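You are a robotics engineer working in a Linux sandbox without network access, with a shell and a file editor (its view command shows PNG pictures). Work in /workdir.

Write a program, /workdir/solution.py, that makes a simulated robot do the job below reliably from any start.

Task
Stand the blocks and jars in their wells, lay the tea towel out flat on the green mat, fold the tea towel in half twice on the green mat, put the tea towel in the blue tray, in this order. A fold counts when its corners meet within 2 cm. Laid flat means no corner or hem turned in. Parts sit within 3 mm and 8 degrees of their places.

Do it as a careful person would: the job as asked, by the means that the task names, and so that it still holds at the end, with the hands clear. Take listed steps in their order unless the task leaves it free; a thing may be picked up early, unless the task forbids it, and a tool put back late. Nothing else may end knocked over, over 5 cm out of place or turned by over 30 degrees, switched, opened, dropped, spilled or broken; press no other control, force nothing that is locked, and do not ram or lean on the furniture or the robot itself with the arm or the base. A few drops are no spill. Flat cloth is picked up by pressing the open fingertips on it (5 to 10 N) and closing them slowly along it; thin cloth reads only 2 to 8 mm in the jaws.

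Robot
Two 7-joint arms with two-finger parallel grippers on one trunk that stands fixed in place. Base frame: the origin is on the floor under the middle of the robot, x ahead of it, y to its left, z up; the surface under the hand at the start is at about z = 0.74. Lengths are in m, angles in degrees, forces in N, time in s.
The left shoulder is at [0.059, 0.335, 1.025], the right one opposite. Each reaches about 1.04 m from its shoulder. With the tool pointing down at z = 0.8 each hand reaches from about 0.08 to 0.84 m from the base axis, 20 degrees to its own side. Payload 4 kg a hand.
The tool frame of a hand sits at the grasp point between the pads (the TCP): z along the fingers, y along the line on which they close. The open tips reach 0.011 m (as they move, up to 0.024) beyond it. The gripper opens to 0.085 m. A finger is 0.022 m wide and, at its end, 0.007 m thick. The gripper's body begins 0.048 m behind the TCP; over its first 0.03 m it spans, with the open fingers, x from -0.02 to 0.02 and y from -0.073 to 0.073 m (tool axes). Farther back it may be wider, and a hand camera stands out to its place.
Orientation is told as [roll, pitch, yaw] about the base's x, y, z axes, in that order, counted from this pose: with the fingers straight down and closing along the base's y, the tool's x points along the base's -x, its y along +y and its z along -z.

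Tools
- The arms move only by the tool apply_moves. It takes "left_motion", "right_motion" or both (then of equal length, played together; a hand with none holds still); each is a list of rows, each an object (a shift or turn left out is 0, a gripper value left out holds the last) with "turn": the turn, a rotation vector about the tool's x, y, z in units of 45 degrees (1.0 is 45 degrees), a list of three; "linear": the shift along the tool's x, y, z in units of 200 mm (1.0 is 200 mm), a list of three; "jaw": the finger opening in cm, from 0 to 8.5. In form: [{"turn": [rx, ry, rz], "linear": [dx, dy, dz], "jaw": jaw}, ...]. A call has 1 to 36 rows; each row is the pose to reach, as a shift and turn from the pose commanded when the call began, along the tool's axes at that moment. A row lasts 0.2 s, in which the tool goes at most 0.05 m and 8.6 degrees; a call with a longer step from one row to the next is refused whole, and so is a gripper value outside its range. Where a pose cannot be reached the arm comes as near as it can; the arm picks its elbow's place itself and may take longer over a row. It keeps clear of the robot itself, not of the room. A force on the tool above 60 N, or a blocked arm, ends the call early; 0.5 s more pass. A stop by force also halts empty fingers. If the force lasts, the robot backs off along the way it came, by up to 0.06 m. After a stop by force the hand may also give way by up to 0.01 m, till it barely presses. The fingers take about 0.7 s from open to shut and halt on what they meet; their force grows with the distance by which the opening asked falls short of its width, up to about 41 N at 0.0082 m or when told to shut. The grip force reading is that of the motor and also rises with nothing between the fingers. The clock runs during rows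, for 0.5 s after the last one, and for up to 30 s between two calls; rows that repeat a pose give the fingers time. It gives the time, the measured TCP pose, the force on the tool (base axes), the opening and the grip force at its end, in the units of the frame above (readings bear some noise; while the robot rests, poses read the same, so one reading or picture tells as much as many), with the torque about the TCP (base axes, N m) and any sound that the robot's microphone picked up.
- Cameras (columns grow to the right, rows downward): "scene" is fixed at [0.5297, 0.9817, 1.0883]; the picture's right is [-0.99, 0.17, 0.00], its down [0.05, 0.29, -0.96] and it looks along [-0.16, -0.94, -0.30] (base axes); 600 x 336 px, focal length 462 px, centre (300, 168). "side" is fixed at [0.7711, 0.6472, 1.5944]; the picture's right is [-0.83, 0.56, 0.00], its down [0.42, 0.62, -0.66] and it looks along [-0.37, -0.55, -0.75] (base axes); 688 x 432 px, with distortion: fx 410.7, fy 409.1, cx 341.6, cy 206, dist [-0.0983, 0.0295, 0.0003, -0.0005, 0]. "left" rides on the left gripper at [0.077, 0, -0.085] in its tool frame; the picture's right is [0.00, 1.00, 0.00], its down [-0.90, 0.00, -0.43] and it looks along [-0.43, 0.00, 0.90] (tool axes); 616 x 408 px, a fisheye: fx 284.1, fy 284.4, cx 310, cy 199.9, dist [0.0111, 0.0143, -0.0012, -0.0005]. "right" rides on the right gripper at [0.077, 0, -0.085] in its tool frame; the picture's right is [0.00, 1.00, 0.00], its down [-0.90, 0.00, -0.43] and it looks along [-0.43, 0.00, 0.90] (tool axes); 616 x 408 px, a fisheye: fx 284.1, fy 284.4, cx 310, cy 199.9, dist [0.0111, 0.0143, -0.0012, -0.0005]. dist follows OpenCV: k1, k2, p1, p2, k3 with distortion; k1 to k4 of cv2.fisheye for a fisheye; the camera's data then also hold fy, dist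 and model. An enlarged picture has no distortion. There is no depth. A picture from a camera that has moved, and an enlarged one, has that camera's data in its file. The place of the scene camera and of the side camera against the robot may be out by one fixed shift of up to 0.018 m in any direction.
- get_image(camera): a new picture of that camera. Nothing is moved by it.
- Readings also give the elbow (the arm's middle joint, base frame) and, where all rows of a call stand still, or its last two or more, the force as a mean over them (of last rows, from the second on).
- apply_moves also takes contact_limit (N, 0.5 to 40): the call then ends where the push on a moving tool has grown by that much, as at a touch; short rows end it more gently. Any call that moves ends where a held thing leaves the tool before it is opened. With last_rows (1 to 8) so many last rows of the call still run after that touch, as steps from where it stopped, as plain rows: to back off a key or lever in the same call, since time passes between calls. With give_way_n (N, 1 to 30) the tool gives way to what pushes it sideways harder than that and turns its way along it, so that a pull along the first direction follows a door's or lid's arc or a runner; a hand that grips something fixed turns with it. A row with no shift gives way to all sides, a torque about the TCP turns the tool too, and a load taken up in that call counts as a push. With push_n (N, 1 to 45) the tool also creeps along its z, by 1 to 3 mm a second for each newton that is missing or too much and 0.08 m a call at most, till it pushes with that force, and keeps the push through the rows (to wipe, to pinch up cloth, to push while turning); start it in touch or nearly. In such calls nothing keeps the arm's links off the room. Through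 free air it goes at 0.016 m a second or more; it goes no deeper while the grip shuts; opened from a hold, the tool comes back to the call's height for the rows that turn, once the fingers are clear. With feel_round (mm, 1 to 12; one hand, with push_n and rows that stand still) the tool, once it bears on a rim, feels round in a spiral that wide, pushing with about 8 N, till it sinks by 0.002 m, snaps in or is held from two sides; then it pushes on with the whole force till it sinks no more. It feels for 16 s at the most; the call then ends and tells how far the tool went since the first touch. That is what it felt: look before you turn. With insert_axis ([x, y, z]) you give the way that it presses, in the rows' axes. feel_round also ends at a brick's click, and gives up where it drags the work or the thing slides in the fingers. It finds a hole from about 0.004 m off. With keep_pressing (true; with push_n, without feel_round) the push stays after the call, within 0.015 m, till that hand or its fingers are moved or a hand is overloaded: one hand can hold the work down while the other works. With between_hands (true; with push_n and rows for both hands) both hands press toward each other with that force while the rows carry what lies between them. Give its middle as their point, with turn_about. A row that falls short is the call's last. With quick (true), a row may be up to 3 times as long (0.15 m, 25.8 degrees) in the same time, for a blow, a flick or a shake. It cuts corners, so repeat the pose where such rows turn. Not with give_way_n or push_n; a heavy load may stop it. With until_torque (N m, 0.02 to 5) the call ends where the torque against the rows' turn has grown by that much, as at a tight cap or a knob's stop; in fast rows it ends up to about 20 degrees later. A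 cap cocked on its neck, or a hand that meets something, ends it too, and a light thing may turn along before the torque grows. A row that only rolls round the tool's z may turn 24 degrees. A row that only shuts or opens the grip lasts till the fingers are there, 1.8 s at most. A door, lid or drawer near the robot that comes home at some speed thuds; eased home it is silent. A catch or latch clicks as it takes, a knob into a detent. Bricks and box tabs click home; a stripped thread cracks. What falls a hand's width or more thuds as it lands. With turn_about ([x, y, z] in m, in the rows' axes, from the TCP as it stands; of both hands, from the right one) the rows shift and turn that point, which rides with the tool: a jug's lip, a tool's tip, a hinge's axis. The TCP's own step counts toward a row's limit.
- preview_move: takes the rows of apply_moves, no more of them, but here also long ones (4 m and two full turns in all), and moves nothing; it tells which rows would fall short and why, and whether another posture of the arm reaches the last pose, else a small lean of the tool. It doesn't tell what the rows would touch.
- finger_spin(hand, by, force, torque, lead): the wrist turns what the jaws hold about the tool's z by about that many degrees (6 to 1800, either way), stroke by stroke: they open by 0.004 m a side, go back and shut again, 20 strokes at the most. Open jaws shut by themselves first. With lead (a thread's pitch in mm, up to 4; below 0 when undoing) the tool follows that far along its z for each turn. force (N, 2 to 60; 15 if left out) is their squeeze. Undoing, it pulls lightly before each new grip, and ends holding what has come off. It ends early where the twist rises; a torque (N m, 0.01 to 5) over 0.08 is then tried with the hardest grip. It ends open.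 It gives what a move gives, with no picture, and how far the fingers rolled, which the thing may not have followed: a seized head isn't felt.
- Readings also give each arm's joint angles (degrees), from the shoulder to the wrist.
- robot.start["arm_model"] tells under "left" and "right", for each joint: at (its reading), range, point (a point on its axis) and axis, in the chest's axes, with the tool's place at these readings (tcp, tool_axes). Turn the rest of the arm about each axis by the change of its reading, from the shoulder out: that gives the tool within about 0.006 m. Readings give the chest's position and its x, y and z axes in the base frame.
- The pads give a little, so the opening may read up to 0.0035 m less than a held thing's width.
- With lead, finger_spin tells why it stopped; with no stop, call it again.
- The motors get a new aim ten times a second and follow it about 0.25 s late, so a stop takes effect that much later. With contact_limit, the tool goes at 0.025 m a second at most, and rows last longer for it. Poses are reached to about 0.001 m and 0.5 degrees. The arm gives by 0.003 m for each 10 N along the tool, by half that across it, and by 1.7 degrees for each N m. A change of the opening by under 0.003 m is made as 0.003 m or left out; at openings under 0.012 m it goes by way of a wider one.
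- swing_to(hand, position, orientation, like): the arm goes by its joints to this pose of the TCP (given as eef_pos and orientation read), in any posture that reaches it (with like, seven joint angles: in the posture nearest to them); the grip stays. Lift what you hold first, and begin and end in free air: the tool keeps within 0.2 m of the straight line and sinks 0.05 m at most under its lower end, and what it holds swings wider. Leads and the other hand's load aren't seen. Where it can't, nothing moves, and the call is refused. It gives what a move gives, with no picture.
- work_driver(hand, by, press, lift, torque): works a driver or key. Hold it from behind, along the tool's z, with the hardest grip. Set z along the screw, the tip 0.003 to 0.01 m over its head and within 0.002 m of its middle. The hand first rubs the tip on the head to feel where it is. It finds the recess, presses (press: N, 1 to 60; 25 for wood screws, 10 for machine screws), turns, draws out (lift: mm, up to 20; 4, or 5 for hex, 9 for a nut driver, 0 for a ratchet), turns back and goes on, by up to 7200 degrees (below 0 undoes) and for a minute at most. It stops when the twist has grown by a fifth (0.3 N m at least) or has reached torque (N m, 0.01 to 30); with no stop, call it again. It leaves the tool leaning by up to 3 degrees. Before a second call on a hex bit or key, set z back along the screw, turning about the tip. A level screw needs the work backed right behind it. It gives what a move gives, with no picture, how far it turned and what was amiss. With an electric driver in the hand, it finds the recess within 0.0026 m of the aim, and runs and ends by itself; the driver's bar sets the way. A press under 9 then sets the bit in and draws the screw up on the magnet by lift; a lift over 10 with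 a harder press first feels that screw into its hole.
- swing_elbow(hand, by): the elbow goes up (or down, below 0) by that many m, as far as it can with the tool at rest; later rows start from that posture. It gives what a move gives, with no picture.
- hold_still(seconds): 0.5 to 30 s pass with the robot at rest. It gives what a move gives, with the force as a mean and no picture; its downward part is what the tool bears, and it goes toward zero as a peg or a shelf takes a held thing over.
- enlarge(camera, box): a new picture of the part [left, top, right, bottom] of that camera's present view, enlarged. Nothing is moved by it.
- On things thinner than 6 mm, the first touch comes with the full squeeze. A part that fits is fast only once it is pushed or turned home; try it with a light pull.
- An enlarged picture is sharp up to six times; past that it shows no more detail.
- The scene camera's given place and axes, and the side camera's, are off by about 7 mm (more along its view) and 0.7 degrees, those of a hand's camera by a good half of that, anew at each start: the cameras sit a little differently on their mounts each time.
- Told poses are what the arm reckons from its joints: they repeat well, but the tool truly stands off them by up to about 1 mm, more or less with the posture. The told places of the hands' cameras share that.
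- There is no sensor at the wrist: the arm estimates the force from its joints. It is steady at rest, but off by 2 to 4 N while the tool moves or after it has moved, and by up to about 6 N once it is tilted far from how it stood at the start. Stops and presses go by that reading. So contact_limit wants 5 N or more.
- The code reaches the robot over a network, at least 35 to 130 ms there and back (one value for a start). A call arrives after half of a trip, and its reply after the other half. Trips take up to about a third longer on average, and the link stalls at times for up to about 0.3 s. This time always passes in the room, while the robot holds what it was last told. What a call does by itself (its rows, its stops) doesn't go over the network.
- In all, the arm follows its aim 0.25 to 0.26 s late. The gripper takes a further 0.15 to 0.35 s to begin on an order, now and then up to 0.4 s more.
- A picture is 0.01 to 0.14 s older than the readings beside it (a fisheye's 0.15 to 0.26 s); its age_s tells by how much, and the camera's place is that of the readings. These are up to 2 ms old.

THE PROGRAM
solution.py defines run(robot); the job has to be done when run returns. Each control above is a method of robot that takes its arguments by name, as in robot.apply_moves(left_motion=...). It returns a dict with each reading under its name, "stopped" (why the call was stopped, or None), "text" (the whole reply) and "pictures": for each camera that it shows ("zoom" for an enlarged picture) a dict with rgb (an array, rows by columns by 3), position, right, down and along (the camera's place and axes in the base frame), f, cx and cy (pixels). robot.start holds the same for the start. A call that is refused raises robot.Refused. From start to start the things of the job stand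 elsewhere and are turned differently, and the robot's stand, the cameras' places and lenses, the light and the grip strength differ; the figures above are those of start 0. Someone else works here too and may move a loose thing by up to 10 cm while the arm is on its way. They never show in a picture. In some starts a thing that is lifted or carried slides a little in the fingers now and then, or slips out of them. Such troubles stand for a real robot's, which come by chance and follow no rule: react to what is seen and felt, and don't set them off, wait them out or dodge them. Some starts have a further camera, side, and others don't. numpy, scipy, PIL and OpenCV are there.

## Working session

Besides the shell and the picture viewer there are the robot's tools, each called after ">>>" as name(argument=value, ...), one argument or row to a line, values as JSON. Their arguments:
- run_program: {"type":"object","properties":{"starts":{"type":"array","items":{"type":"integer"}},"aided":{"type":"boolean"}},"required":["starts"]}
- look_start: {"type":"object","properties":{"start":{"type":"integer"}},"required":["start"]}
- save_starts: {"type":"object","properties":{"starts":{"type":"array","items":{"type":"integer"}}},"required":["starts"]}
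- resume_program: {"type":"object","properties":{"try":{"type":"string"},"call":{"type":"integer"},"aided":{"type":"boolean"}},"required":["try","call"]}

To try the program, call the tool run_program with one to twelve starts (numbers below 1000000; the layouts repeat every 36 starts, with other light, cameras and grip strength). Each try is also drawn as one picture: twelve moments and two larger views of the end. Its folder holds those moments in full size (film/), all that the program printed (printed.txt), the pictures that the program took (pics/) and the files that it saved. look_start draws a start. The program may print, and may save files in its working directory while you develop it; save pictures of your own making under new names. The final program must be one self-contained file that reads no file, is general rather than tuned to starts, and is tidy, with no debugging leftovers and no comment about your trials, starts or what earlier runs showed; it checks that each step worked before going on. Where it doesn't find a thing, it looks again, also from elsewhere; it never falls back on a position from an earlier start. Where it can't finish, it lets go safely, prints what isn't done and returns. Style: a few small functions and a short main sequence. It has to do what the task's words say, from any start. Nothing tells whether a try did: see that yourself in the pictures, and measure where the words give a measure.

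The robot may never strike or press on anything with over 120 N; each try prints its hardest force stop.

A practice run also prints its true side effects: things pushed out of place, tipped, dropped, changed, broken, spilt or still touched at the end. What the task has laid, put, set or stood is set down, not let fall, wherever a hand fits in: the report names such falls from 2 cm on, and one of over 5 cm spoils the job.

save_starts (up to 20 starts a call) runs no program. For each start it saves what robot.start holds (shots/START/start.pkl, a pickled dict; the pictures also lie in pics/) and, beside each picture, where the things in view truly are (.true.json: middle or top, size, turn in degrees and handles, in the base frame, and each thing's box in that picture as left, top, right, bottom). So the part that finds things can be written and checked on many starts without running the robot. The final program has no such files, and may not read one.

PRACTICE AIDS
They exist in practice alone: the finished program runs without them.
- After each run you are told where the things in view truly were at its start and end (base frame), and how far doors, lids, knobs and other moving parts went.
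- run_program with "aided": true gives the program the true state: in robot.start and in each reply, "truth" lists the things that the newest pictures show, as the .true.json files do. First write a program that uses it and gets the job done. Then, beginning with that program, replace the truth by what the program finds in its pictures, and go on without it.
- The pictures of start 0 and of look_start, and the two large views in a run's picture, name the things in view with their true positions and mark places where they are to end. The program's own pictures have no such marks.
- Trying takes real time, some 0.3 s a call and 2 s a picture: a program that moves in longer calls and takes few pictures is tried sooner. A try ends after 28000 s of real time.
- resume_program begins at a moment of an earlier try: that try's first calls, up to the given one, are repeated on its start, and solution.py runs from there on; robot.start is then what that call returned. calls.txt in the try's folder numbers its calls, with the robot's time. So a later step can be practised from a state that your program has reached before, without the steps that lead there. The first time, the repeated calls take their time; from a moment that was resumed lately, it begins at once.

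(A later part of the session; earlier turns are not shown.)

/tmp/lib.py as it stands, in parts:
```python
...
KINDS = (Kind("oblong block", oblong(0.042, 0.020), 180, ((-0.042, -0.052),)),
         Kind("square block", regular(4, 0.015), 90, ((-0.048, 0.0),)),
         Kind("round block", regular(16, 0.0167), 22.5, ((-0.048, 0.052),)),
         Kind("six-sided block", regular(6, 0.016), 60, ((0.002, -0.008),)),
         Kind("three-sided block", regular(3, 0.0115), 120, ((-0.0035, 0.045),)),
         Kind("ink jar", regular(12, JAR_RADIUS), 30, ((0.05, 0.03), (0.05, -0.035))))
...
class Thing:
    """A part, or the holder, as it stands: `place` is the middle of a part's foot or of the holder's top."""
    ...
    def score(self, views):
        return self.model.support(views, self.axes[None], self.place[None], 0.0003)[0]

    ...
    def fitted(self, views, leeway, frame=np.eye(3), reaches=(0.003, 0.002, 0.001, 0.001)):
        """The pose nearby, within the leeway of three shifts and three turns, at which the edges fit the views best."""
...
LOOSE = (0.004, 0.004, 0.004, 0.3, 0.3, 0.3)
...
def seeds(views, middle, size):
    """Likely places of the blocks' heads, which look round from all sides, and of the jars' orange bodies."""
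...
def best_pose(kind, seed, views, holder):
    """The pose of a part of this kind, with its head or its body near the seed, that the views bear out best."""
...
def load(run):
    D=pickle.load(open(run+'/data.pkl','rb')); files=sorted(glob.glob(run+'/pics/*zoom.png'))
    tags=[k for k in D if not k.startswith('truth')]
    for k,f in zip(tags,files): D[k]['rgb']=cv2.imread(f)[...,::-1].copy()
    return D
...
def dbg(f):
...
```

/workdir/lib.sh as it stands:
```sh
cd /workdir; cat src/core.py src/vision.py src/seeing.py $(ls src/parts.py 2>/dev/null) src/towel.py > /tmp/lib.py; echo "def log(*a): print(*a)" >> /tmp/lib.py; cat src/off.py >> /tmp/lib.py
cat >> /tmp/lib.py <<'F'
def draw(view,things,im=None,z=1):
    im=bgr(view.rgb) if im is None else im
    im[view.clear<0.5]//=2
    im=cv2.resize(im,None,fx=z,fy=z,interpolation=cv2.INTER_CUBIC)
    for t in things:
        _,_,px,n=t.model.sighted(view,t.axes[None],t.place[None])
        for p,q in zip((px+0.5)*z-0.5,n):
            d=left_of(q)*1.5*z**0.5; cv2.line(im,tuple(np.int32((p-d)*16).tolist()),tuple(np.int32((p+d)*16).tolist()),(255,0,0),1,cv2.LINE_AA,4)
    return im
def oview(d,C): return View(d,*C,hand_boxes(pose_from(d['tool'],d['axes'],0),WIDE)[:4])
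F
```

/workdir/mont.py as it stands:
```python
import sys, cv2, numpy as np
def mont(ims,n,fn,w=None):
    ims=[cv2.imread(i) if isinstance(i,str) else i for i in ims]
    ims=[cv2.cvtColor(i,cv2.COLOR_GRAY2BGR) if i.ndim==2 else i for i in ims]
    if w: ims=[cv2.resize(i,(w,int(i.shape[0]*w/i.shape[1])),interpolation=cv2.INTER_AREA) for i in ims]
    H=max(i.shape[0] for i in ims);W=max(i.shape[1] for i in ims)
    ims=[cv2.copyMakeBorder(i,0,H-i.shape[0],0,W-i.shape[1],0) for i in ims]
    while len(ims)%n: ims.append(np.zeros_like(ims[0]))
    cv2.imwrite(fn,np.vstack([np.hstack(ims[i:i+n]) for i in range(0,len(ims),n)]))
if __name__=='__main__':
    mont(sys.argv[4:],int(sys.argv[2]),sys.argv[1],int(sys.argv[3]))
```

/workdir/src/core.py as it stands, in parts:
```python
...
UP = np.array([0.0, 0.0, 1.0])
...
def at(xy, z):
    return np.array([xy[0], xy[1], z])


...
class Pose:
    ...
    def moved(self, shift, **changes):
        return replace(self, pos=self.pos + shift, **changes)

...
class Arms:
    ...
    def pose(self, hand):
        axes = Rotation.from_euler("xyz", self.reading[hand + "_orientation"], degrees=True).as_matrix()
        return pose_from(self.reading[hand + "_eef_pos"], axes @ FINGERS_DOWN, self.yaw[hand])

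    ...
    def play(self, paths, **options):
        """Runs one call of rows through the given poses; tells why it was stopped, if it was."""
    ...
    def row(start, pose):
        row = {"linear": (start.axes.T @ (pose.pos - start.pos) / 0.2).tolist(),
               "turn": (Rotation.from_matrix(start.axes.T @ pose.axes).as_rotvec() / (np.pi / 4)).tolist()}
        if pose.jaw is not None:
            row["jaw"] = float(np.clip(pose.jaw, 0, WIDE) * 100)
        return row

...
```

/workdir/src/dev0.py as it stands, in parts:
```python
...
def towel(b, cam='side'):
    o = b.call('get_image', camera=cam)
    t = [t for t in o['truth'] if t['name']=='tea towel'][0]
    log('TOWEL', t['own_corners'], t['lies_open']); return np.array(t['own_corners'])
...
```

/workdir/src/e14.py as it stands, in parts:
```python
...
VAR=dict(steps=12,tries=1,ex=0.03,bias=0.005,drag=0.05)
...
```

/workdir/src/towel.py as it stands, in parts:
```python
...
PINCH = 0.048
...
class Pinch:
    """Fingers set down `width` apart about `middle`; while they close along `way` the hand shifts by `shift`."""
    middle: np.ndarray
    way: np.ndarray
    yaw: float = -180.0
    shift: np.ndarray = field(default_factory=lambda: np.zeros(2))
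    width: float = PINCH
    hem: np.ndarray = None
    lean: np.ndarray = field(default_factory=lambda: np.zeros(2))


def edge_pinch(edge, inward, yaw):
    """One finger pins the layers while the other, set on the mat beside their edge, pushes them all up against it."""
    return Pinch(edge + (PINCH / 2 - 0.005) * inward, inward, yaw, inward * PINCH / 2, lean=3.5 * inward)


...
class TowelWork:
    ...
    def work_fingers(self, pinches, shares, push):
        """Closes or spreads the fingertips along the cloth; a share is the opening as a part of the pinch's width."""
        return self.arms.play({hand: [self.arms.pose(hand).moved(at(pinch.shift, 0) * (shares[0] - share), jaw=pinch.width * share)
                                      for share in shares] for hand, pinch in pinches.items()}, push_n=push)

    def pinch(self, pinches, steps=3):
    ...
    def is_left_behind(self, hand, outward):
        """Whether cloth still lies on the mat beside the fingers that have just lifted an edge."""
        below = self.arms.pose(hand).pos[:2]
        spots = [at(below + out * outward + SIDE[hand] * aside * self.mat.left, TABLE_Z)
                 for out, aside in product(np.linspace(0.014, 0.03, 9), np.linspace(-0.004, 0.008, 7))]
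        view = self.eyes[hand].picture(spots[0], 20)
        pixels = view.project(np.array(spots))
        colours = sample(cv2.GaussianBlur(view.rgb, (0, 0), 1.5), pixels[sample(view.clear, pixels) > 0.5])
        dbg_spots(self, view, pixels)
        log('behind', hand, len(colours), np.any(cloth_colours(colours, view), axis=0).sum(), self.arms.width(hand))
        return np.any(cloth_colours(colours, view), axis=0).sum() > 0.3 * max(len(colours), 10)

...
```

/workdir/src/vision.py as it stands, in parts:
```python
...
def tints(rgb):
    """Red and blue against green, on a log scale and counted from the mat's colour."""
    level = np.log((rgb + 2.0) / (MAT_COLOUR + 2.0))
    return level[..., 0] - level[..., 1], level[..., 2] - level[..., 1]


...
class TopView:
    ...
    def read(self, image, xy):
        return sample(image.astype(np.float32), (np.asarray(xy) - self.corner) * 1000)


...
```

```bash
cd /workdir; R=runs/043_start143; python3 mont.py v/a.png 2 400 $R/b0*.jpg; python3 mont.py v/b.png 1 1200 runs/026_start112/p211_none.jpg runs/026_start115/p211_none.jpg; python3 mont.py v/m.png 1 1200 v/a.png v/b.png; grep "^# \(19[4-9]\|20[0-4]\) " runs/026_start115/log.txt | cut -c1-200
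```

```text
# 194 mv 8s 470.4 l [0.6359 0.3468 0.8022] [-0.4 45.1 176.1] F[1.3 0.6 1.2] w0.0237 g43 e[0.35 0.33 1.33]  
# 195 enlarge 1s    
# 196 mv 2s 472.0 l [0.6355 0.3467 0.8034] [-0.3 41.3 176.7] F[3.2 -1.5 1.8] w0.0237 g43 e[0.34 0.34 1.34]  
# 197 mv 2s 473.2 l [0.6347 0.3456 0.7947] [-0.3 41.3 176.7] F[3.2 -0.1 2.6] w0.0237 g43 e[0.35 0.33 1.33]  
# 198 mv 3s 475.6 l [0.6359 0.3457 0.7836] [0.2 41.6 177.1] F[0.9 -0.7 6.1] w0.0237 g42 e[0.36 0.33 1.32]  
# 199 mv 2s 476.4 l [0.636 0.3458 0.7836] [0.3 41.6 177.1] F[1.6 -0.6 5.1] w0.0237 g42 e[0.36 0.33 1.32]  
# 200 mv 1s 477.9 l [0.6361 0.346 0.7829] [0.3 41.5 177.1] F[2.6 -0.8 3.1] w0.0403 g0 e[0.36 0.33 1.32]  
# 201 mv 1s 478.9 l [0.6158 0.3469 0.8055] [0.3 41.6 177.1] F[2.0 1.4 0.4] w0.0403 g0 e[0.34 0.34 1.34]  
# 202 mv 2s 480.1 l [0.6156 0.347 0.9007] [0.2 41.5 177.0] F[2.9 -1.4 -1.8] w0.0403 g0 e[0.25 0.36 1.4]  
# 203 swing_to 6s 486.3 l [0.6531 0.3341 0.9004] [0.1 -0.1 90.1] F[1.9 0.9 0.9] w0.0403 g0 e[0.36 0.34 1.32]  
# 204 mv 2s 488.0 l [0.6526 0.3352 0.8986] [0.1 -0.1 90.1] F[2.2 1.3 1.2] w0.0847 g0 e[0.36 0.34 1.32]  
```

View /workdir/v/m.png

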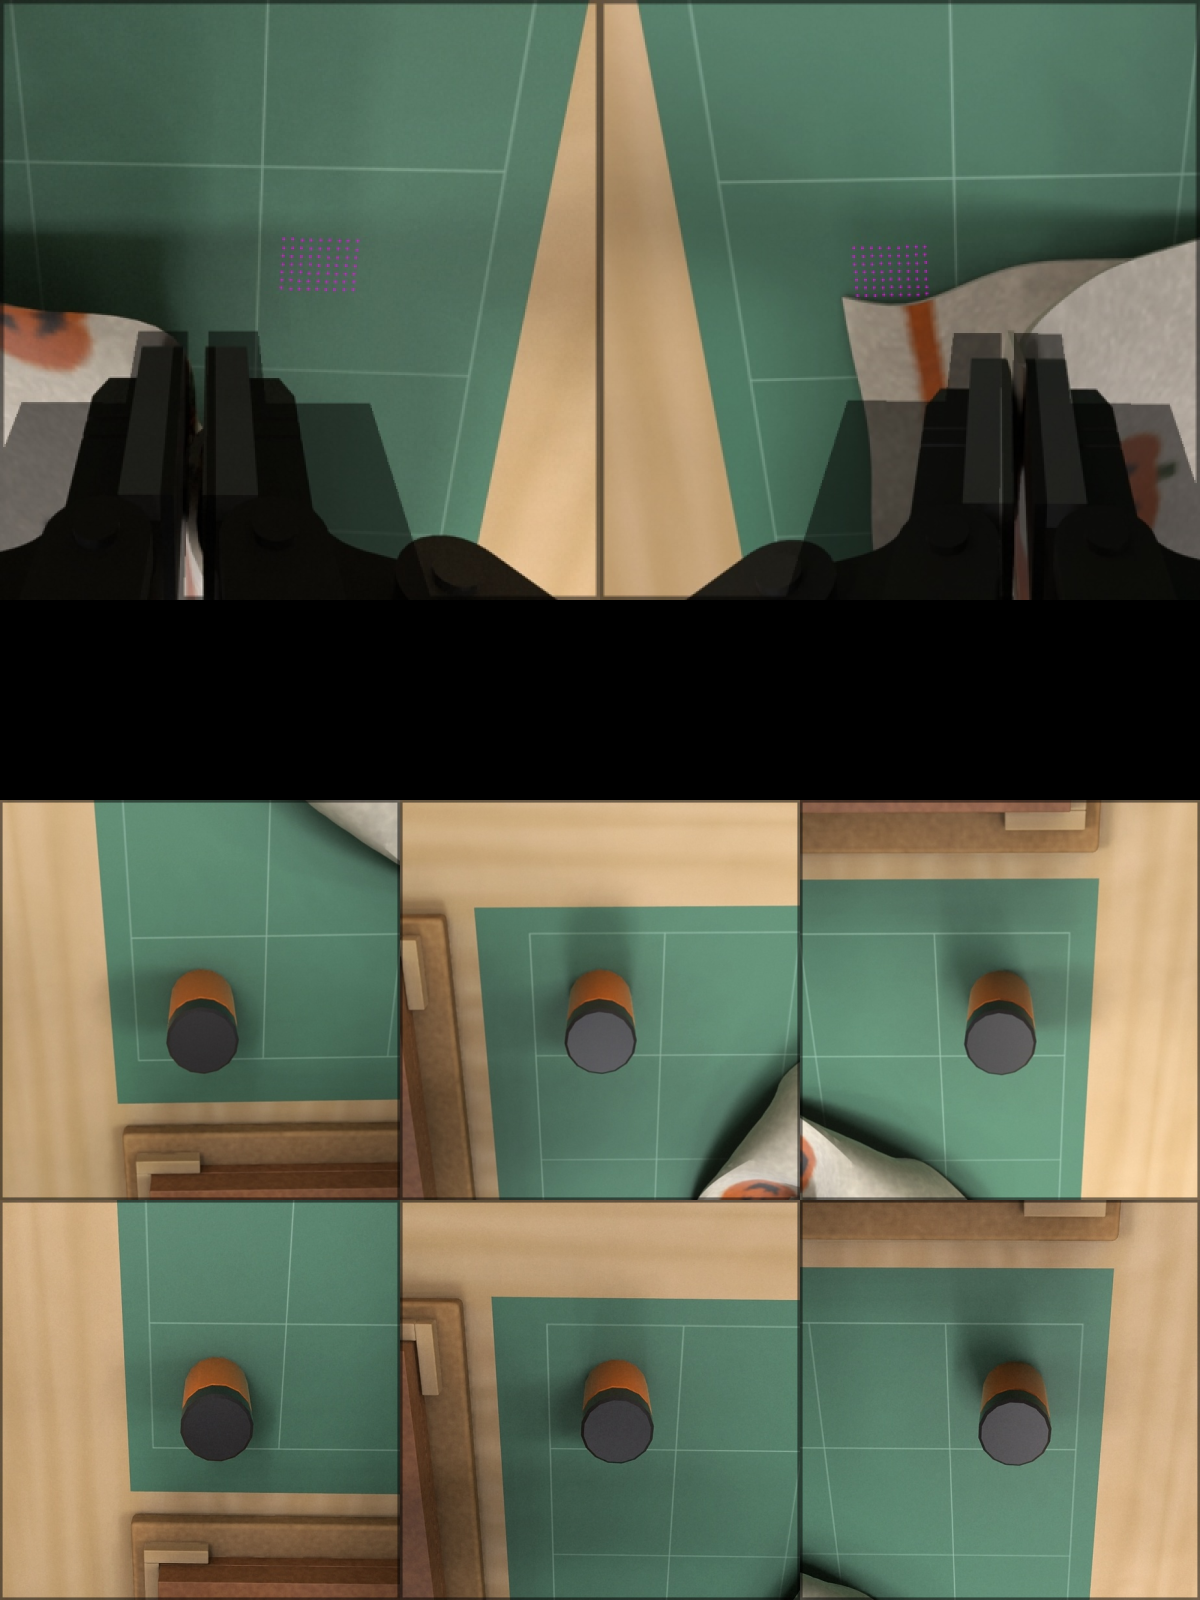

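```bash
cd /workdir; python3 - <<'E'
p='src/towel.py'; s=open(p).read()
s=s.replace("product(np.linspace(0.014, 0.03, 9), np.linspace(-0.004, 0.008, 7))","product(np.linspace(0.016, 0.034, 7), np.linspace(-0.026, 0.004, 11))")
s=s.replace('''        return self.arms.play({hand: [self.arms.pose(hand).moved(at(pinch.shift, 0) * (shares[0] - share), jaw=pinch.width * share)
                                      for share in shares] for hand, pinch in pinches.items()}, push_n=push)
''','''        def row(pose, pinch, share):
            done = shares[0] - share
            return pose.moved(at(pinch.shift * done, 0), jaw=pinch.width * share, lean=pose.lean + pinch.way * pinch.tilt * done)

        return self.arms.play({hand: [row(self.arms.pose(hand), pinch, share) for share in shares]
                               for hand, pinch in pinches.items()}, push_n=push)
''')
s=s.replace('''    lean: np.ndarray = field(default_factory=lambda: np.zeros(2))
''','''    lean: np.ndarray = field(default_factory=lambda: np.zeros(2))
    tilt: float = 0.0
''')
s=s.replace('''while they close along `way` the hand shifts by `shift`."""''','''while they close along `way` the hand shifts and tilts."""''')
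s=s.replace("inward * PINCH / 2, lean=3.5 * inward)","inward * PINCH / 2, lean=3.5 * inward, tilt=VAR['tilt'])")
open(p,'w').write(s)
E
cat /tmp/h.py; cat src/off.py; bash lib.sh
```

```text
import re,glob,numpy as np,sys
for r in sorted(glob.glob('runs/%s_*'%sys.argv[1])):
    L=open(r+'/log.txt').read()
    for m in re.finditer(r'slides (.*)\nheld (\d+) (.{5}) tilt (\d+) sc \S+ \| .{5} tilt (\d+) d (\[.*?\]) yaw (\S+) \| slid (\[.*?\]) (\[.*?\])\n(?:holder (\[.*?\]).*\n(?:#.*\n)*lowered (\[.*?\]).*\n(?:#.*\n)*felt (\[.*?\]))?',L):
        sc=np.array(m[1].split(),float); f=lambda k:np.round(eval(m[k]),1).tolist() if m[k] else None
        if len(sys.argv)>2 or sc.max()-sc[0]>0.03 or np.abs(eval(m[6])).max()>2: print(r[-3:],m[2],m[3],round(sc[0],2),((sc[1:]-sc[0])*100).round().astype(int),'tilt',m[4],m[5],'err',m[6],m[7],'slid',m[8],'low',m[11] and round(f(11)[2]),'felt',f(12))
# offline helpers
import pickle,glob,json,sys,time,cv2,numpy as np
from mont import mont
np.set_printoptions(precision=4,suppress=True,linewidth=200)
def load(run):
    D=pickle.load(open(run+'/data.pkl','rb')); files=sorted(glob.glob(run+'/pics/*zoom.png'))
    tags=[k for k in D if not k.startswith('truth')]
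    for k,f in zip(tags,files): D[k]['rgb']=cv2.imread(f)[...,::-1].copy()
    return D
def pic(f):
    d=json.load(open(f[:-4]+'.json')); d={k:np.array(v) if isinstance(v,list) else v for k,v in d.items()}; d['rgb']=cv2.imread(f)[...,::-1].copy(); return d
RUNS=sorted(r[:-9] for r in glob.glob('runs/01[34]_*/data.pkl'))
def bgr(x): return np.clip(x,0,255).astype(np.uint8)[...,::-1].copy()
def show(top): return bgr(top.rgb).transpose(1,0,2)[::-1,::-1].copy()   # x up, y left
def spx(top,xy):
    p=(np.asarray(xy)[:2]-top.corner)*1000; return (int(round(top.rgb.shape[0]-1-p[1])),int(round(top.rgb.shape[1]-1-p[0])))
def balanced(p,mount=np.zeros(6)):
    v=View(p); return View(p,mount,MAT_COLOUR/np.median(v.rgb[green_patch(v)],0))
def dbg(f):
    d=pickle.load(open(f,'rb')); run=f.rsplit('/',1)[0]
    if run not in _P: _P[run]=[(x,np.array(json.load(open(x))['position'])) for x in sorted(glob.glob(run+'/pics/*zoom.json'))]
    V=[]; tool=Pose(**d['tool'])
    for (p,) in d['views']:
        x=min(_P[run],key=lambda e:np.linalg.norm(e[1]-p['position'])+1e-4*abs(json.load(open(e[0]))['cx']-p['cx']) if np.linalg.norm(e[1]-p['position'])<0.001 else 9)[0]
        p=dict(p,rgb=cv2.imread(x[:-5]+'.png')[...,::-1].copy())
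        A=np.column_stack([p[k] for k in ('right','down','along')])@np.array([[0,-.9,-.43],[1,0,0],[0,-.43,.9]]).T
        t=pose_from(p['position']-A@[0.077,0,-0.085],A,0) if len(d['views'])>1 else tool
        V.append(View(p,d['mount'],d['gain'],hand_boxes(t,d['width'])[:4]))
    K={k.name:k for k in KINDS}
    d.update(views=V,tool=tool,parts=[Thing(K[n].model,a,p,K[n]) for n,a,p in d['parts']],holder=Thing(holder_model(WELLS),*d['holder']))
    return d
_P={}
```

```bash
cd /workdir; cat > /tmp/j.py <<'E'
from z import *
for f in ['runs/026_start112/p211_none.pkl','runs/026_start115/p211_none.pkl','runs/026_start140/p223_none.pkl']:
    d=dbg(f); V=d['views']; T=min([t for t in d['truth'] if 'ink' in t['name']],key=lambda t:t['centre'][1]); c=np.array(T['centre']); print(f,c,T['tilt'])
    heads,bodies=seeds(V,c,(0.09,0.09)); print([((s-c).round(3),round(float(v),2)) for s,v in bodies],[((s-c).round(3),round(float(v),2)) for s,v in heads])
    for v in V:
        red,blue=tints(v.rgb); o=(red>0.75); print(np.percentile((red-blue)[o&(red-blue>1.2)],[10,50,90]).round(2),end=' ')
    for s,_ in bodies:
        p=best_pose(KINDS[-1],s,V,d['holder']); print((p.place-c).round(4),p.tilt,p.score(V))
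    p=Thing(KINDS[-1].model,np.eye(3),c-0.021*UP,KINDS[-1]).fitted(V,LOOSE); print('true',p.score(V))
E
python3 /tmp/j.py
```

```text
runs/026_start112/p211_none.pkl [0.552 0.244 0.761] 0
[(array([ 0.007, -0.001, -0.014]), 0.12)] [(array([-0.003, -0.003,  0.014]), 0.4), (array([0.005, 0.003, 0.026]), 0.3), (array([-0.001,  0.011,  0.042]), 0.3), (array([0.001, 0.027, 0.042]), 0.29)]
[1.22 1.27 1.45] [1.26 1.49 1.74] [1.22 1.33 1.49] [ 0.0027  0.0006 -0.02  ] 2.6315634656295526 0.47534595120121365
true 0.5693570836276868
runs/026_start115/p211_none.pkl [0.653 0.345 0.761] 0
[(array([ 0.005, -0.003, -0.014]), 0.13)] [(array([-0.003,  0.003,  0.01 ]), 0.36), (array([0.003, 0.003, 0.026]), 0.32), (array([-0.003,  0.027,  0.042]), 0.3), (array([ 0.001,  0.007, -0.014]), 0.26)]
[1.23 1.3  1.49] [1.22 1.45 1.72] [1.25 1.41 1.61] [ 0.0007 -0.0052 -0.0195] 6.8553053025660065 0.3201336961258337
true 0.5070695183358278
runs/026_start140/p223_none.pkl [0.652 0.344 0.761] 0
[(array([ 0.005, -0.001, -0.014]), 0.16)] [(array([ 0.003, -0.001,  0.01 ]), 0.4), (array([0.003, 0.003, 0.026]), 0.34), (array([-0.001,  0.011,  0.042]), 0.29), (array([ 0.003,  0.007, -0.014]), 0.26)]
[1.25 1.31 1.46] [1.23 1.55 1.81] [1.24 1.37 1.57] [ 0.0001  0.0009 -0.0203] 0.36055845899824535 0.5216625756863308
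true 0.5329194649430438
```

```bash
cd /workdir; python3 /tmp/h.py 026 all | cut -c1-150 | awk '{print}' | head -90
```

```text
109 58 round 0.34 [ 4  2 -4] tilt 0 1 err [-0.0, 1.0, -0.1] 11.0 slid [0.1, -0.6, 0.0] low 10 felt [-0.7, -0.7, -0.8]
109 81 ink j 0.39 [7 7 7] tilt 1 0 err [-2.4, -0.1, -2.2] 11.6 slid [-1.9, 0.1, 2.4] low 9 felt [-2.7, 0.9, -3.5]
109 104 six-s 0.26 [-2  0  3] tilt 0 2 err [0.1, -0.5, 0.0] 0.9 slid [-0.7, 0.3, -0.1] low 0 felt [0.1, 0.4, -0.4]
109 126 oblon 0.29 [3 1 6] tilt 0 2 err [-4.3, -1.9, -12.6] -1.2 slid [-5.3, -0.5, 12.4] low -1 felt [-0.2, -0.2, -1.3]
109 148 ink j 0.41 [7 4 4] tilt 2 0 err [-0.5, 0.5, -0.6] -6.6 slid [-0.3, -1.5, 1.2] low 9 felt [-1.7, -2.0, -2.2]
109 171 three 0.4 [ 0  0 -6] tilt 0 1 err [8.5, 5.8, -0.1] -0.8 slid [-0.0, -0.9, 0.0] low -1 felt [0.4, 0.1, -1.1]
112 58 round 0.37 [-4  1 -3] tilt 0 1 err [-0.3, -0.3, 0.1] 11.5 slid [-0.0, 0.1, -0.0] low 10 felt [-0.6, 0.2, -1.1]
112 81 six-s 0.43 [-2 -3 -7] tilt 0 1 err [-0.5, 0.0, 0.3] -0.3 slid [-0.1, -0.1, 0.0] low -1 felt [0.3, 0.1, -1.1]
112 103 oblon 0.37 [-4  1 -3] tilt 0 1 err [0.1, 1.1, 0.2] -4.1 slid [-0.4, -1.0, -0.0] low 11 felt [-0.5, 0.5, -1.7]
112 126 ink j 0.5 [ 1 -1  1] tilt 0 0 err [-0.1, -0.7, 0.3] -9.2 slid [0.3, 1.4, 0.0] low -1 felt [0.0, -0.5, -1.2]
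112 148 three 0.44 [ 4  4 -4] tilt 4 0 err [-2.8, -0.2, -2.1] 0.6 slid [-2.1, 0.5, 2.6] low 9 felt [-1.8, -0.6, -3.5]
112 171 squar 0.42 [ 0 -2 -7] tilt 0 0 err [-0.6, -0.5, -0.5] -0.6 slid [0.1, 0.5, 0.0] low -1 felt [0.1, 0.5, -0.7]
112 195 ink j 0.33 [ 8 10  8] tilt 1 2 err [1.2, -0.0, -5.8] 9.2 slid [-3.5, 0.2, 4.3] low None felt None
114 58 six-s 0.4 [ 3 -3 -8] tilt 0 1 err [1.0, 0.3, 0.3] 0.3 slid [-0.4, -0.1, -0.0] low 0 felt [-0.7, 0.0, -0.5]
114 80 oblon 0.34 [ 2  4 -2] tilt 7 2 err [-2.4, -0.1, -3.0] 0.5 slid [-4.3, 0.2, 3.2] low -2 felt [-0.4, 0.0, -1.7]
114 102 round 0.34 [ 0 -4 -1] tilt 0 0 err [0.7, 0.5, -0.1] -10.1 slid [-0.2, 0.5, 0.0] low 10 felt [0.6, 1.0, -2.1]
114 125 ink j 0.39 [14 14 15] tilt 2 0 err [-1.8, -0.3, -3.6] 2.9 slid [-2.6, 0.9, 3.4] low 8 felt [-3.0, 0.9, -4.2]
114 148 ink j 0.43 [5 6 7] tilt 2 1 err [-1.9, -1.2, -3.3] 6.9 slid [-2.4, -0.2, 3.8] low 8 felt [-2.3, 0.3, -4.3]
114 180 three 0.42 [8 4 4] tilt 4 1 err [0.7, -0.4, 2.1] -0.1 slid [1.7, 0.9, 0.1] low None felt None
114 204 three 0.29 [ 3  4 -1] tilt 4 0 err [-1.8, -1.6, -2.5] 1.9 slid [-3.1, 1.0, 2.9] low -2 felt [0.2, -0.5, -2.0]
115 58 oblon 0.33 [6 5 4] tilt 9 7 err [-2.4, -1.5, -3.7] 0.1 slid [-4.1, 1.6, 5.6] low 9 felt [-2.8, -1.5, 2.6]
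115 81 six-s 0.31 [ 7 -2  0] tilt 4 0 err [-0.8, -0.9, -1.3] 2.9 slid [-1.7, 0.7, 1.3] low -1 felt [-0.0, -1.1, -0.8]
115 103 round 0.28 [7 1 3] tilt 2 0 err [0.0, -0.6, -1.1] 1.7 slid [-0.1, 0.4, 1.2] low 9 felt [-0.2, -1.2, -1.8]
115 126 three 0.34 [ 3 -1 -9] tilt 0 1 err [8.4, 4.6, -0.0] -0.7 slid [-0.3, -0.5, 0.0] low -1 felt [-0.0, -0.4, -1.1]
115 148 ink j 0.42 [  4   3 -10] tilt 0 0 err [-1.7, -0.5, -2.0] -5.4 slid [-1.3, -0.5, 2.1] low 7 felt [0.7, 0.3, -3.4]
115 171 squar 0.36 [ 0 -2  2] tilt 0 1 err [-0.4, -0.0, -0.3] 0.1 slid [-0.5, -0.8, 0.0] low -1 felt [0.3, 0.0, -0.9]
115 195 ink j 0.29 [5 6 5] tilt 4 4 err [0.2, -0.1, -2.6] 2.4 slid [-1.7, -0.2, 3.3] low None felt None
117 58 oblon 0.38 [-5  0 -3] tilt 0 2 err [-0.5, -1.0, 0.1] -0.3 slid [-0.5, 0.3, 0.0] low 10 felt [-5.5, -0.7, 3.2]
117 81 six-s 0.39 [ 0  0 -6] tilt 0 1 err [-0.9, 0.3, 0.3] 0.4 slid [-0.1, -1.0, -0.0] low 10 felt [-1.7, 3.8, -4.8]
117 104 round 0.38 [ 1 -1 -5] tilt 0 0 err [-0.9, 0.7, 0.2] 4.3 slid [0.3, 0.0, -0.0] low 11 felt [4.5, -5.2, 5.5]
117 110 round 0.3 [ 2 -3  0] tilt 0 0 err [-4.0, -0.5, -5.3] -3.3 slid [-2.9, -0.8, -0.0] low 6 felt [-5.8, -0.3, -6.4]
117 133 ink j 0.41 [ 9 10 10] tilt 2 0 err [-3.3, 0.1, -3.3] -13.9 slid [-2.7, -0.1, 3.2] low 8 felt [-4.4, 0.8, -4.3]
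117 156 ink j 0.4 [ 9  4 10] tilt 1 1 err [-3.5, -0.2, -3.4] -9.7 slid [-3.0, -0.4, 3.2] low 8 felt [-3.7, 0.1, -4.1]
117 179 squar 0.38 [ 0 -6 -5] tilt 0 1 err [-0.7, 0.6, 0.4] -0.0 slid [-0.7, -1.5, -0.1] low -1 felt [-0.4, 0.1, -0.7]
117 201 three 0.33 [ 1 -1 -9] tilt 0 0 err [7.4, 6.4, -0.7] -0.0 slid [-0.5, 0.1, 0.0] low -1 felt [-0.3, 0.4, -1.0]
124 58 round 0.37 [-1  0 -7] tilt 0 0 err [-1.0, 0.5, -0.6] -10.4 slid [-0.4, 0.3, 0.0] low 10 felt [-3.6, -0.9, 1.6]
124 81 six-s 0.3 [ 3  6 -1] tilt 4 0 err [-1.5, -1.4, -2.7] 4.5 slid [-3.5, 0.8, 2.7] low 9 felt [1.2, -0.2, 1.5]
124 110 ink j 0.46 [1 5 1] tilt 1 0 err [-2.3, -1.1, -3.1] -9.7 slid [-2.2, -0.5, 2.6] low 9 felt [-1.6, 0.3, -3.5]
124 133 squar 0.4 [ 0 -3 -7] tilt 0 0 err [-0.9, -0.1, -0.1] -0.2 slid [-0.1, 0.6, -0.1] low -1 felt [0.2, 0.3, -0.7]
124 161 ink j 0.45 [  4   4 -15] tilt 0 0 err [-2.2, -0.5, -2.8] -4.0 slid [-1.8, -0.2, 2.3] low 9 felt [-3.8, 0.0, -3.6]
124 193 three 0.41 [6 5 5] tilt 5 2 err [0.9, 0.6, -2.0] -0.3 slid [-0.4, -0.1, 3.7] low None felt None
124 217 three 0.32 [6 6 1] tilt 2 0 err [-1.9, 8.7, -1.8] 2.0 slid [-2.2, 0.5, 2.2] low 9 felt [-0.6, 0.4, -6.3]
124 248 oblon 0.29 [3 5 0] tilt 4 0 err [-2.0, 2.8, -4.9] -4.1 slid [-4.8, -1.1, 4.7] low 7 felt [0.7, -0.7, 2.2]
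125 58 oblon 0.38 [-1 -3 -7] tilt 0 1 err [-0.1, 0.2, 0.2] 0.5 slid [0.2, 0.0, -0.1] low 0 felt [0.2, 0.3, -0.4]
125 80 round 0.39 [-1 -1 -5] tilt 0 0 err [-0.6, -0.0, -0.9] -12.3 slid [-0.7, 0.6, -0.1] low -1 felt [-0.5, 0.0, -0.7]
125 108 ink j 0.49 [ 0  3 -2] tilt 0 0 err [-0.4, -0.6, 0.7] 11.2 slid [-0.0, 0.8, 0.0] low -1 felt [-0.1, 0.3, -1.0]
125 130 six-s 0.46 [ 0  0 -7] tilt 0 1 err [-0.5, -1.0, 0.1] 0.4 slid [1.0, 1.3, 0.1] low -1 felt [0.2, -0.4, -0.8]
125 152 three 0.42 [ 3  2 -3] tilt 1 0 err [-0.8, -0.4, -0.6] 0.2 slid [0.1, 0.8, -0.0] low -1 felt [0.6, 0.4, -1.2]
125 174 squar 0.36 [ 2 -2 -2] tilt 0 1 err [-0.3, -0.4, 0.7] 0.6 slid [0.5, 0.3, -0.0] low 0 felt [0.3, 0.4, -0.4]
125 202 ink j 0.44 [7 3 7] tilt 2 0 err [-0.9, -0.8, -1.6] 8.1 slid [-0.2, 0.7, 2.4] low 9 felt [0.7, 0.2, -2.4]
130 58 six-s 0.36 [ 2  0 -6] tilt 0 0 err [1.1, -0.4, 0.3] 2.7 slid [-0.1, 1.1, -0.0] low 10 felt [-0.7, 0.4, -1.5]
130 81 oblon 0.4 [ 1  1 -8] tilt 0 1 err [-0.0, 0.4, -0.8] 0.0 slid [0.2, 0.6, 0.1] low -1 felt [-0.0, 0.2, -1.3]
130 103 ink j 0.45 [3 7 5] tilt 0 0 err [-1.5, -0.4, -3.4] 5.1 slid [-2.3, 0.3, 3.2] low 8 felt [-2.8, -1.3, -4.5]
130 126 round 0.37 [ 1  2 -5] tilt 0 0 err [1.0, 0.1, -0.2] 11.8 slid [-0.0, 0.2, 0.0] low 10 felt [0.2, 0.7, -1.4]
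130 149 squar 0.35 [1 2 2] tilt 0 1 err [0.3, 0.7, 0.1] -3.7 slid [-0.8, -0.1, 0.1] low 10 felt [-0.5, -1.2, -2.2]
130 172 ink j 0.43 [10  4  6] tilt 2 0 err [0.5, 0.3, -2.1] 3.9 slid [0.1, -0.2, 1.4] low 8 felt [0.4, 0.3, -3.0]
130 195 three 0.41 [ 4  4 -2] tilt 0 1 err [7.7, -4.3, -0.3] -0.3 slid [-1.3, -0.6, -0.1] low -2 felt [0.0, 0.1, -1.5]
134 58 round 0.25 [4 6 5] tilt 6 0 err [-4.1, -2.0, -5.0] -4.6 slid [-5.3, 0.2, 4.8] low 8 felt [-1.3, -1.2, 3.3]
134 81 six-s 0.39 [ -9  -9 -19] tilt 0 1 err [-0.6, 1.0, -0.4] 0.7 slid [-0.2, -1.1, 0.0] low -1 felt [0.3, 0.8, -1.1]
134 103 ink j 0.41 [ 9  6 -9] tilt 2 1 err [-1.6, 0.8, -1.0] 8.5 slid [-0.1, -0.8, 0.7] low -2 felt [-0.5, -0.5, -1.7]
134 125 three 0.3 [1 5 4] tilt 5 0 err [-12.4, 0.6, -6.4] 1.3 slid [-5.5, 0.1, 6.7] low 6 felt [-0.3, -1.4, 1.7]
134 148 oblon 0.35 [ 1  2 -1] tilt 1 2 err [-0.6, -0.6, 0.8] 4.0 slid [-0.5, 0.9, 0.1] low 11 felt [-0.5, -2.2, -0.5]
134 180 ink j 0.29 [25 25 13] tilt 88 90 err [0.9, 2.9, -3.2] -6.6 slid [-3.6, -1.1, 2.5] low None felt None
134 202 ink j 0.34 [ 2 -1  5] tilt 2 2 err [1.7, 1.4, -8.6] -0.4 slid [-5.7, -0.9, 9.0] low None felt None
134 224 ink j 0.49 [  7   2 -13] tilt 2 1 err [-1.1, 0.4, -0.5] 8.4 slid [0.3, -1.2, -0.1] low -1 felt [-0.2, -0.1, -0.7]
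134 254 squar 0.28 [5 1 5] tilt 2 1 err [-4.3, -2.2, -11.6] 0.6 slid [-4.7, -0.5, 11.7] low -1 felt [0.1, 0.2, -0.6]
134 290 squar 0.37 [ 0  4 -9] tilt 5 1 err [-2.0, 4.7, -3.8] -2.0 slid [-4.8, -1.9, 4.2] low 8 felt [0.3, 0.4, 4.3]
134 296 squar 0.26 [5 4 6] tilt 6 8 err [-6.0, 7.5, -14.5] 0.2 slid [-3.4, 0.5, 8.5] low -2 felt [0.6, -0.2, -1.8]
134 344 three 0.28 [ 1 -4  4] tilt 0 1 err [2.8, 2.0, 7.7] 0.2 slid [0.3, -0.2, 0.0] low 19 felt [-0.0, -0.2, 18.9]
134 348 three 0.3 [ 1 -1  2] tilt 0 1 err [2.9, 2.2, 8.1] 0.1 slid [0.6, 0.2, 0.0] low 18 felt [1.6, 0.3, 18.2]
134 353 three 0.27 [ 4  1 -2] tilt 3 4 err [-1.7, -0.9, 0.3] 1.9 slid [-5.0, -1.8, 7.4] low 11 felt [0.9, 0.7, -1.9]
134 384 round 0.35 [4 3 0] tilt 6 3 err [-3.2, -0.4, -1.9] 4.7 slid [-4.1, 0.7, 3.2] low 9 felt [-0.5, -0.9, -1.8]
137 58 round 0.34 [ 0  1 -3] tilt 0 0 err [-0.7, 0.3, -0.5] -10.8 slid [-0.4, -0.5, 0.0] low 10 felt [0.1, -0.7, -0.9]
137 95 six-s 0.39 [ 3  2 -8] tilt 0 3 err [-0.6, -0.4, 0.4] 1.0 slid [-0.0, 0.3, -0.0] low 0 felt [-0.4, -0.2, 0.1]
137 117 three 0.33 [3 2 1] tilt 0 0 err [-9.7, 5.5, -0.3] -0.9 slid [-0.2, -0.4, -0.1] low -1 felt [0.4, 0.0, -1.0]
137 139 ink j 0.38 [ 8  7 -5] tilt 2 0 err [-0.7, 0.7, -0.9] 14.5 slid [0.2, -0.9, 0.9] low -2 felt [-0.7, -0.0, -2.0]
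137 161 squar 0.35 [-2  1  1] tilt 0 2 err [-0.5, 1.4, 0.5] -3.1 slid [-0.5, -1.2, 0.0] low 11 felt [0.4, 0.2, -0.7]
137 208 oblon 0.33 [-2  1  1] tilt 0 1 err [-0.9, 0.1, -0.2] 0.4 slid [-0.5, -1.4, 0.0] low 10 felt [0.6, -1.2, -2.9]
137 233 ink j 0.35 [3 2 3] tilt 2 1 err [-0.0, -0.5, 0.9] -3.6 slid [-0.2, 0.1, 0.1] low None felt None
137 255 ink j 0.43 [3 7 5] tilt 2 0 err [-0.6, 0.2, -1.2] 3.9 slid [-0.1, -0.1, 1.2] low 8 felt [1.7, 0.1, -2.6]
139 64 ink j 0.45 [4 2 5] tilt 2 0 err [-2.8, -0.7, -4.9] 13.8 slid [-2.9, 0.1, 4.3] low 7 felt [-2.7, 0.5, -5.3]
139 93 ink j 0.43 [ 4  3 10] tilt 2 0 err [-0.4, 0.1, -1.3] 4.2 slid [0.0, -0.2, 1.0] low -2 felt [-0.4, 0.4, -2.0]
139 138 squar 0.36 [ 1 -1 -4] tilt 0 3 err [0.7, 0.2, 0.9] -1.5 slid [-0.4, 0.2, -0.1] low 0 felt [-0.4, -0.6, -0.5]
139 160 three 0.36 [-8  3  3] tilt 0 1 err [7.3, -4.7, -0.6] -0.2 slid [-1.6, -1.0, 0.0] low -1 felt [0.4, 0.3, -1.2]
139 182 oblon 0.3 [6 1 3] tilt 0 1 err [1.1, 0.2, 0.8] -0.1 slid [0.6, 0.6, -1.0] low 0 felt [0.2, 0.5, 0.3]
139 212 round 0.36 [0 1 0] tilt 0 0 err [1.1, -0.2, 0.3] 11.7 slid [-0.2, -0.1, 0.0] low -1 felt [0.5, 0.8, -1.0]
139 234 six-s 0.38 [ -1  -2 -10] tilt 0 1 err [1.1, 0.3, 0.8] -0.0 slid [0.5, -0.3, -0.0] low -1 felt [1.2, 0.1, -0.9]
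140 58 round 0.36 [ 1 -5 -7] tilt 0 0 err [0.7, 1.0, 0.3] 12.5 slid [0.6, -0.8, 0.0] low -1 felt [-0.0, 0.0, -0.6]
140 80 six-s 0.34 [4 1 0] tilt 4 1 err [-1.4, -0.2, -1.8] 3.5 slid [-2.6, 0.5, 2.1] low 9 felt [-0.6, -2.9, -3.9]
140 103 ink j 0.47 [  2   5 -12] tilt 1 0 err [-2.4, -0.0, -2.6] 0.2 slid [-2.0, -0.6, 2.8] low 7 felt [-2.6, 2.7, -4.3]
```

```bash
cd /workdir; for R in runs/026_*; do echo "--- $R"; sed '/== PARTS/,$d' $R/log.txt | grep "TROUBLE\|FAILED\|^WELL.*\(0\.[01][0-9]*\)$" | uniq -c | cut -c1-130; done; sed '/== PARTS/,$d' runs/026_start109/log.txt | grep "^survey\|^none\|TROUBLE\|^loose.*squar" | cut -c1-120
```

```text
--- runs/026_start109
      4 TROUBLE a part is not where it was seen
      1 PARTS FAILED not in a well: square block
--- runs/026_start112
      1 TROUBLE a part is not where it was seen
      1 PARTS FAILED not in a well: ink jar
--- runs/026_start114
      4 TROUBLE a part is not where it was seen
      1 PARTS FAILED not in a well: square block
--- runs/026_start115
      1 TROUBLE a part is not where it was seen
      1 PARTS FAILED not in a well: ink jar
--- runs/026_start117
--- runs/026_start124
      1 TROUBLE a part is not where it was seen
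--- runs/026_start125
--- runs/026_start130
      2 TROUBLE a part is not where it was seen
      1 PARTS FAILED not in a well: ink jar
--- runs/026_start134
      1 TROUBLE a part is not where it was seen
      1 WELL round block [-1.1626, -1.5403, -0.9092] 6.1261 0.1298
      1 WELL square block [0.7585, 1.0759, -2.4646] 7.6656 0.1959
      2 TROUBLE a part is not where it was seen
      1 WELL square block [0.5315, -0.6397, -1.8868] 4.5893 0.1571
      1 PARTS FAILED not in a well: square block, ink jar
--- runs/026_start137
      1 TROUBLE the oblong block has moved
      1 TROUBLE the ink jar has moved
--- runs/026_start139
      1 TROUBLE a part is not where it was seen
      1 TROUBLE the arm did not arrive (stopped in row 8 (left hand): the held thing left the tool; the commanded pose is now the 
--- runs/026_start140
      5 TROUBLE a part is not where it was seen
      1 PARTS FAILED not in a well: square block, ink jar
survey 44 ink j tilt 2 sc 0.54 | ink j tilt 0 d [0.1, 0.8, 0.5] yaw 1.3
survey 44 round tilt 1 sc 0.53 | round tilt 0 d [0.0, 0.9, 0.2] yaw 11.3
survey 44 ink j tilt 0 sc 0.52 | ink j tilt 0 d [-0.4, 0.8, 0.6] yaw -5.7
survey 44 oblon tilt 1 sc 0.48 | oblon tilt 0 d [-0.2, 0.5, -0.2] yaw -0.2
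survey 44 six-s tilt 20 sc 0.45 | six-s tilt 22 d [0.1, 0.8, 0.6] yaw -3.3
survey 44 three tilt 4 sc 0.44 | three tilt 0 d [5.4, 8.7, 2.0] yaw -0.1
survey 44 squar tilt 30 sc 0.43 | squar tilt 35 d [0.1, 0.4, 1.3] yaw -0.1
none 185 nothing
TROUBLE a part is not where it was seen
survey 193 squar tilt 34 sc 0.47 | squar tilt 34 d [0.6, 0.5, 1.0] yaw -0.8
none 199 nothing
TROUBLE a part is not where it was seen
survey 207 squar tilt 33 sc 0.47 | squar tilt 34 d [0.3, 0.7, 1.0] yaw 0.3
none 213 nothing
TROUBLE a part is not where it was seen
survey 221 squar tilt 33 sc 0.47 | squar tilt 34 d [0.6, 0.5, 1.2] yaw 0.8
none 227 nothing
TROUBLE a part is not where it was seen
```

```bash
cd /workdir; ls runs/026_start130/p*none*; python3 mont.py v/m.png 2 900 runs/026_start109/p185_none.jpg $(ls runs/026_start130/p*none.jpg | head -1) $(ls runs/026_start124/p*none.jpg | head -1) $(ls runs/026_start139/p*none.jpg | head -1); sed '/== PARTS/,$d' runs/026_start130/log.txt | grep "^survey\|^none\|TROUBLE\|^loose.*ink\|^WELL" | cut -c1-120 | tail -12; python3 - <<'E'
import json,glob,numpy as np
seen={}
for d in sorted(glob.glob('shots/*')):
    s=int(d.split('/')[1]); T={}
    for f in glob.glob(d+'/**/*.true.json',recursive=True):
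        j=json.load(open(f)); j=j if isinstance(j,list) else j.get('things',j)
        for t in j: T[(t['name'],tuple(t.get('centre') or t.get('top') or ()))]=t
    b=[t for t in T.values() if t['name']=='printing set board']
    if not b or s%36 in seen: continue
    c=np.array(b[0]['centre']); out=[]
    for t in T.values():
        if 'ink' in t['name'] or t['name'].endswith('block'):
            p=np.array(t['centre'])-c
            if p[0]+0.1725<0.014: out.append((t['name'][:5],round((p[0]+0.1725)*1000),round(p[1]*1000),t.get('tilt')))
    seen[s%36]=out
print(len(seen),{k:v for k,v in sorted(seen.items()) if v})
E
```

```text
runs/026_start130/p231_none.jpg
runs/026_start130/p231_none.pkl
runs/026_start130/p245_none.jpg
runs/026_start130/p245_none.pkl
WELL ink jar [-2.0681, 2.5436, -2.4997] 5.2664 0.5784
WELL round block [-0.1644, 0.6187, -2.4659] 0.7454 0.4973
WELL square block [0.2864, -0.7522, -2.2951] 0.405 0.5559
WELL ink jar [-1.3785, -1.5009, -2.0048] 4.3469 0.5609
WELL three-sided block [0.9547, -0.4176, -1.4853] 1.0884 0.5074
survey 217 nothing
survey 225 ink j tilt 107 sc 0.23 | oblon tilt 0 d [3.2, -107.0, -16.0] yaw -5.5
none 231 nothing
TROUBLE a part is not where it was seen
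survey 239 ink j tilt 50 sc 0.22 | oblon tilt 0 d [-5.7, -124.1, -13.1] yaw 12.2
none 245 nothing
TROUBLE a part is not where it was seen
36 {1: [('squar', -16, 84, 35), ('three', 11, -73, 0)], 2: [('squar', 9, 107, 23)], 4: [('squar', 2, 85, 0)], 5: [('squar', 8, 65, 0), ('three', 7, -141, 90)], 6: [('squar', 1, -12, 0)], 8: [('squar', 7, 75, 0), ('three', 9, -98, 0)], 9: [('three', 6, -66, 0)], 10: [('squar', 1, 87, 0), ('ink j', 5, -3, 0)], 11: [('ink j', 3, 28, 0)], 12: [('squar', -17, 92, 34)], 14: [('squar', -13, 86, 22), ('three', 11, -86, 0)], 16: [('oblon', 7, -88, 0)], 18: [('squar', 3, 83, 0)], 19: [('three', 5, -68, 0)], 20: [('three', 6, -85, 0)], 21: [('ink j', 10, 6, 0)], 22: [('three', 9, -79, 0)], 23: [('three', -7, -76, 24)], 25: [('squar', -15, 69, 29), ('oblon', 7, -94, 0)], 26: [('squar', 6, 60, 0), ('oblon', -8, -92, 23), ('ink j', -38, -26, 90)], 27: [('ink j', 8, 15, 0)], 28: [('squar', 10, 64, 0), ('ink j', 0, 7, 0)], 29: [('squar', -14, 49, 21)], 30: [('ink j', 4, 23, 0)], 31: [('oblon', -1, -107, 21)], 32: [('squar', 1, 73, 0), ('ink j', -25, 1, 90)], 34: [('squar', 5, 94, 0)], 35: [('squar', 14, 78, 0)]}
```

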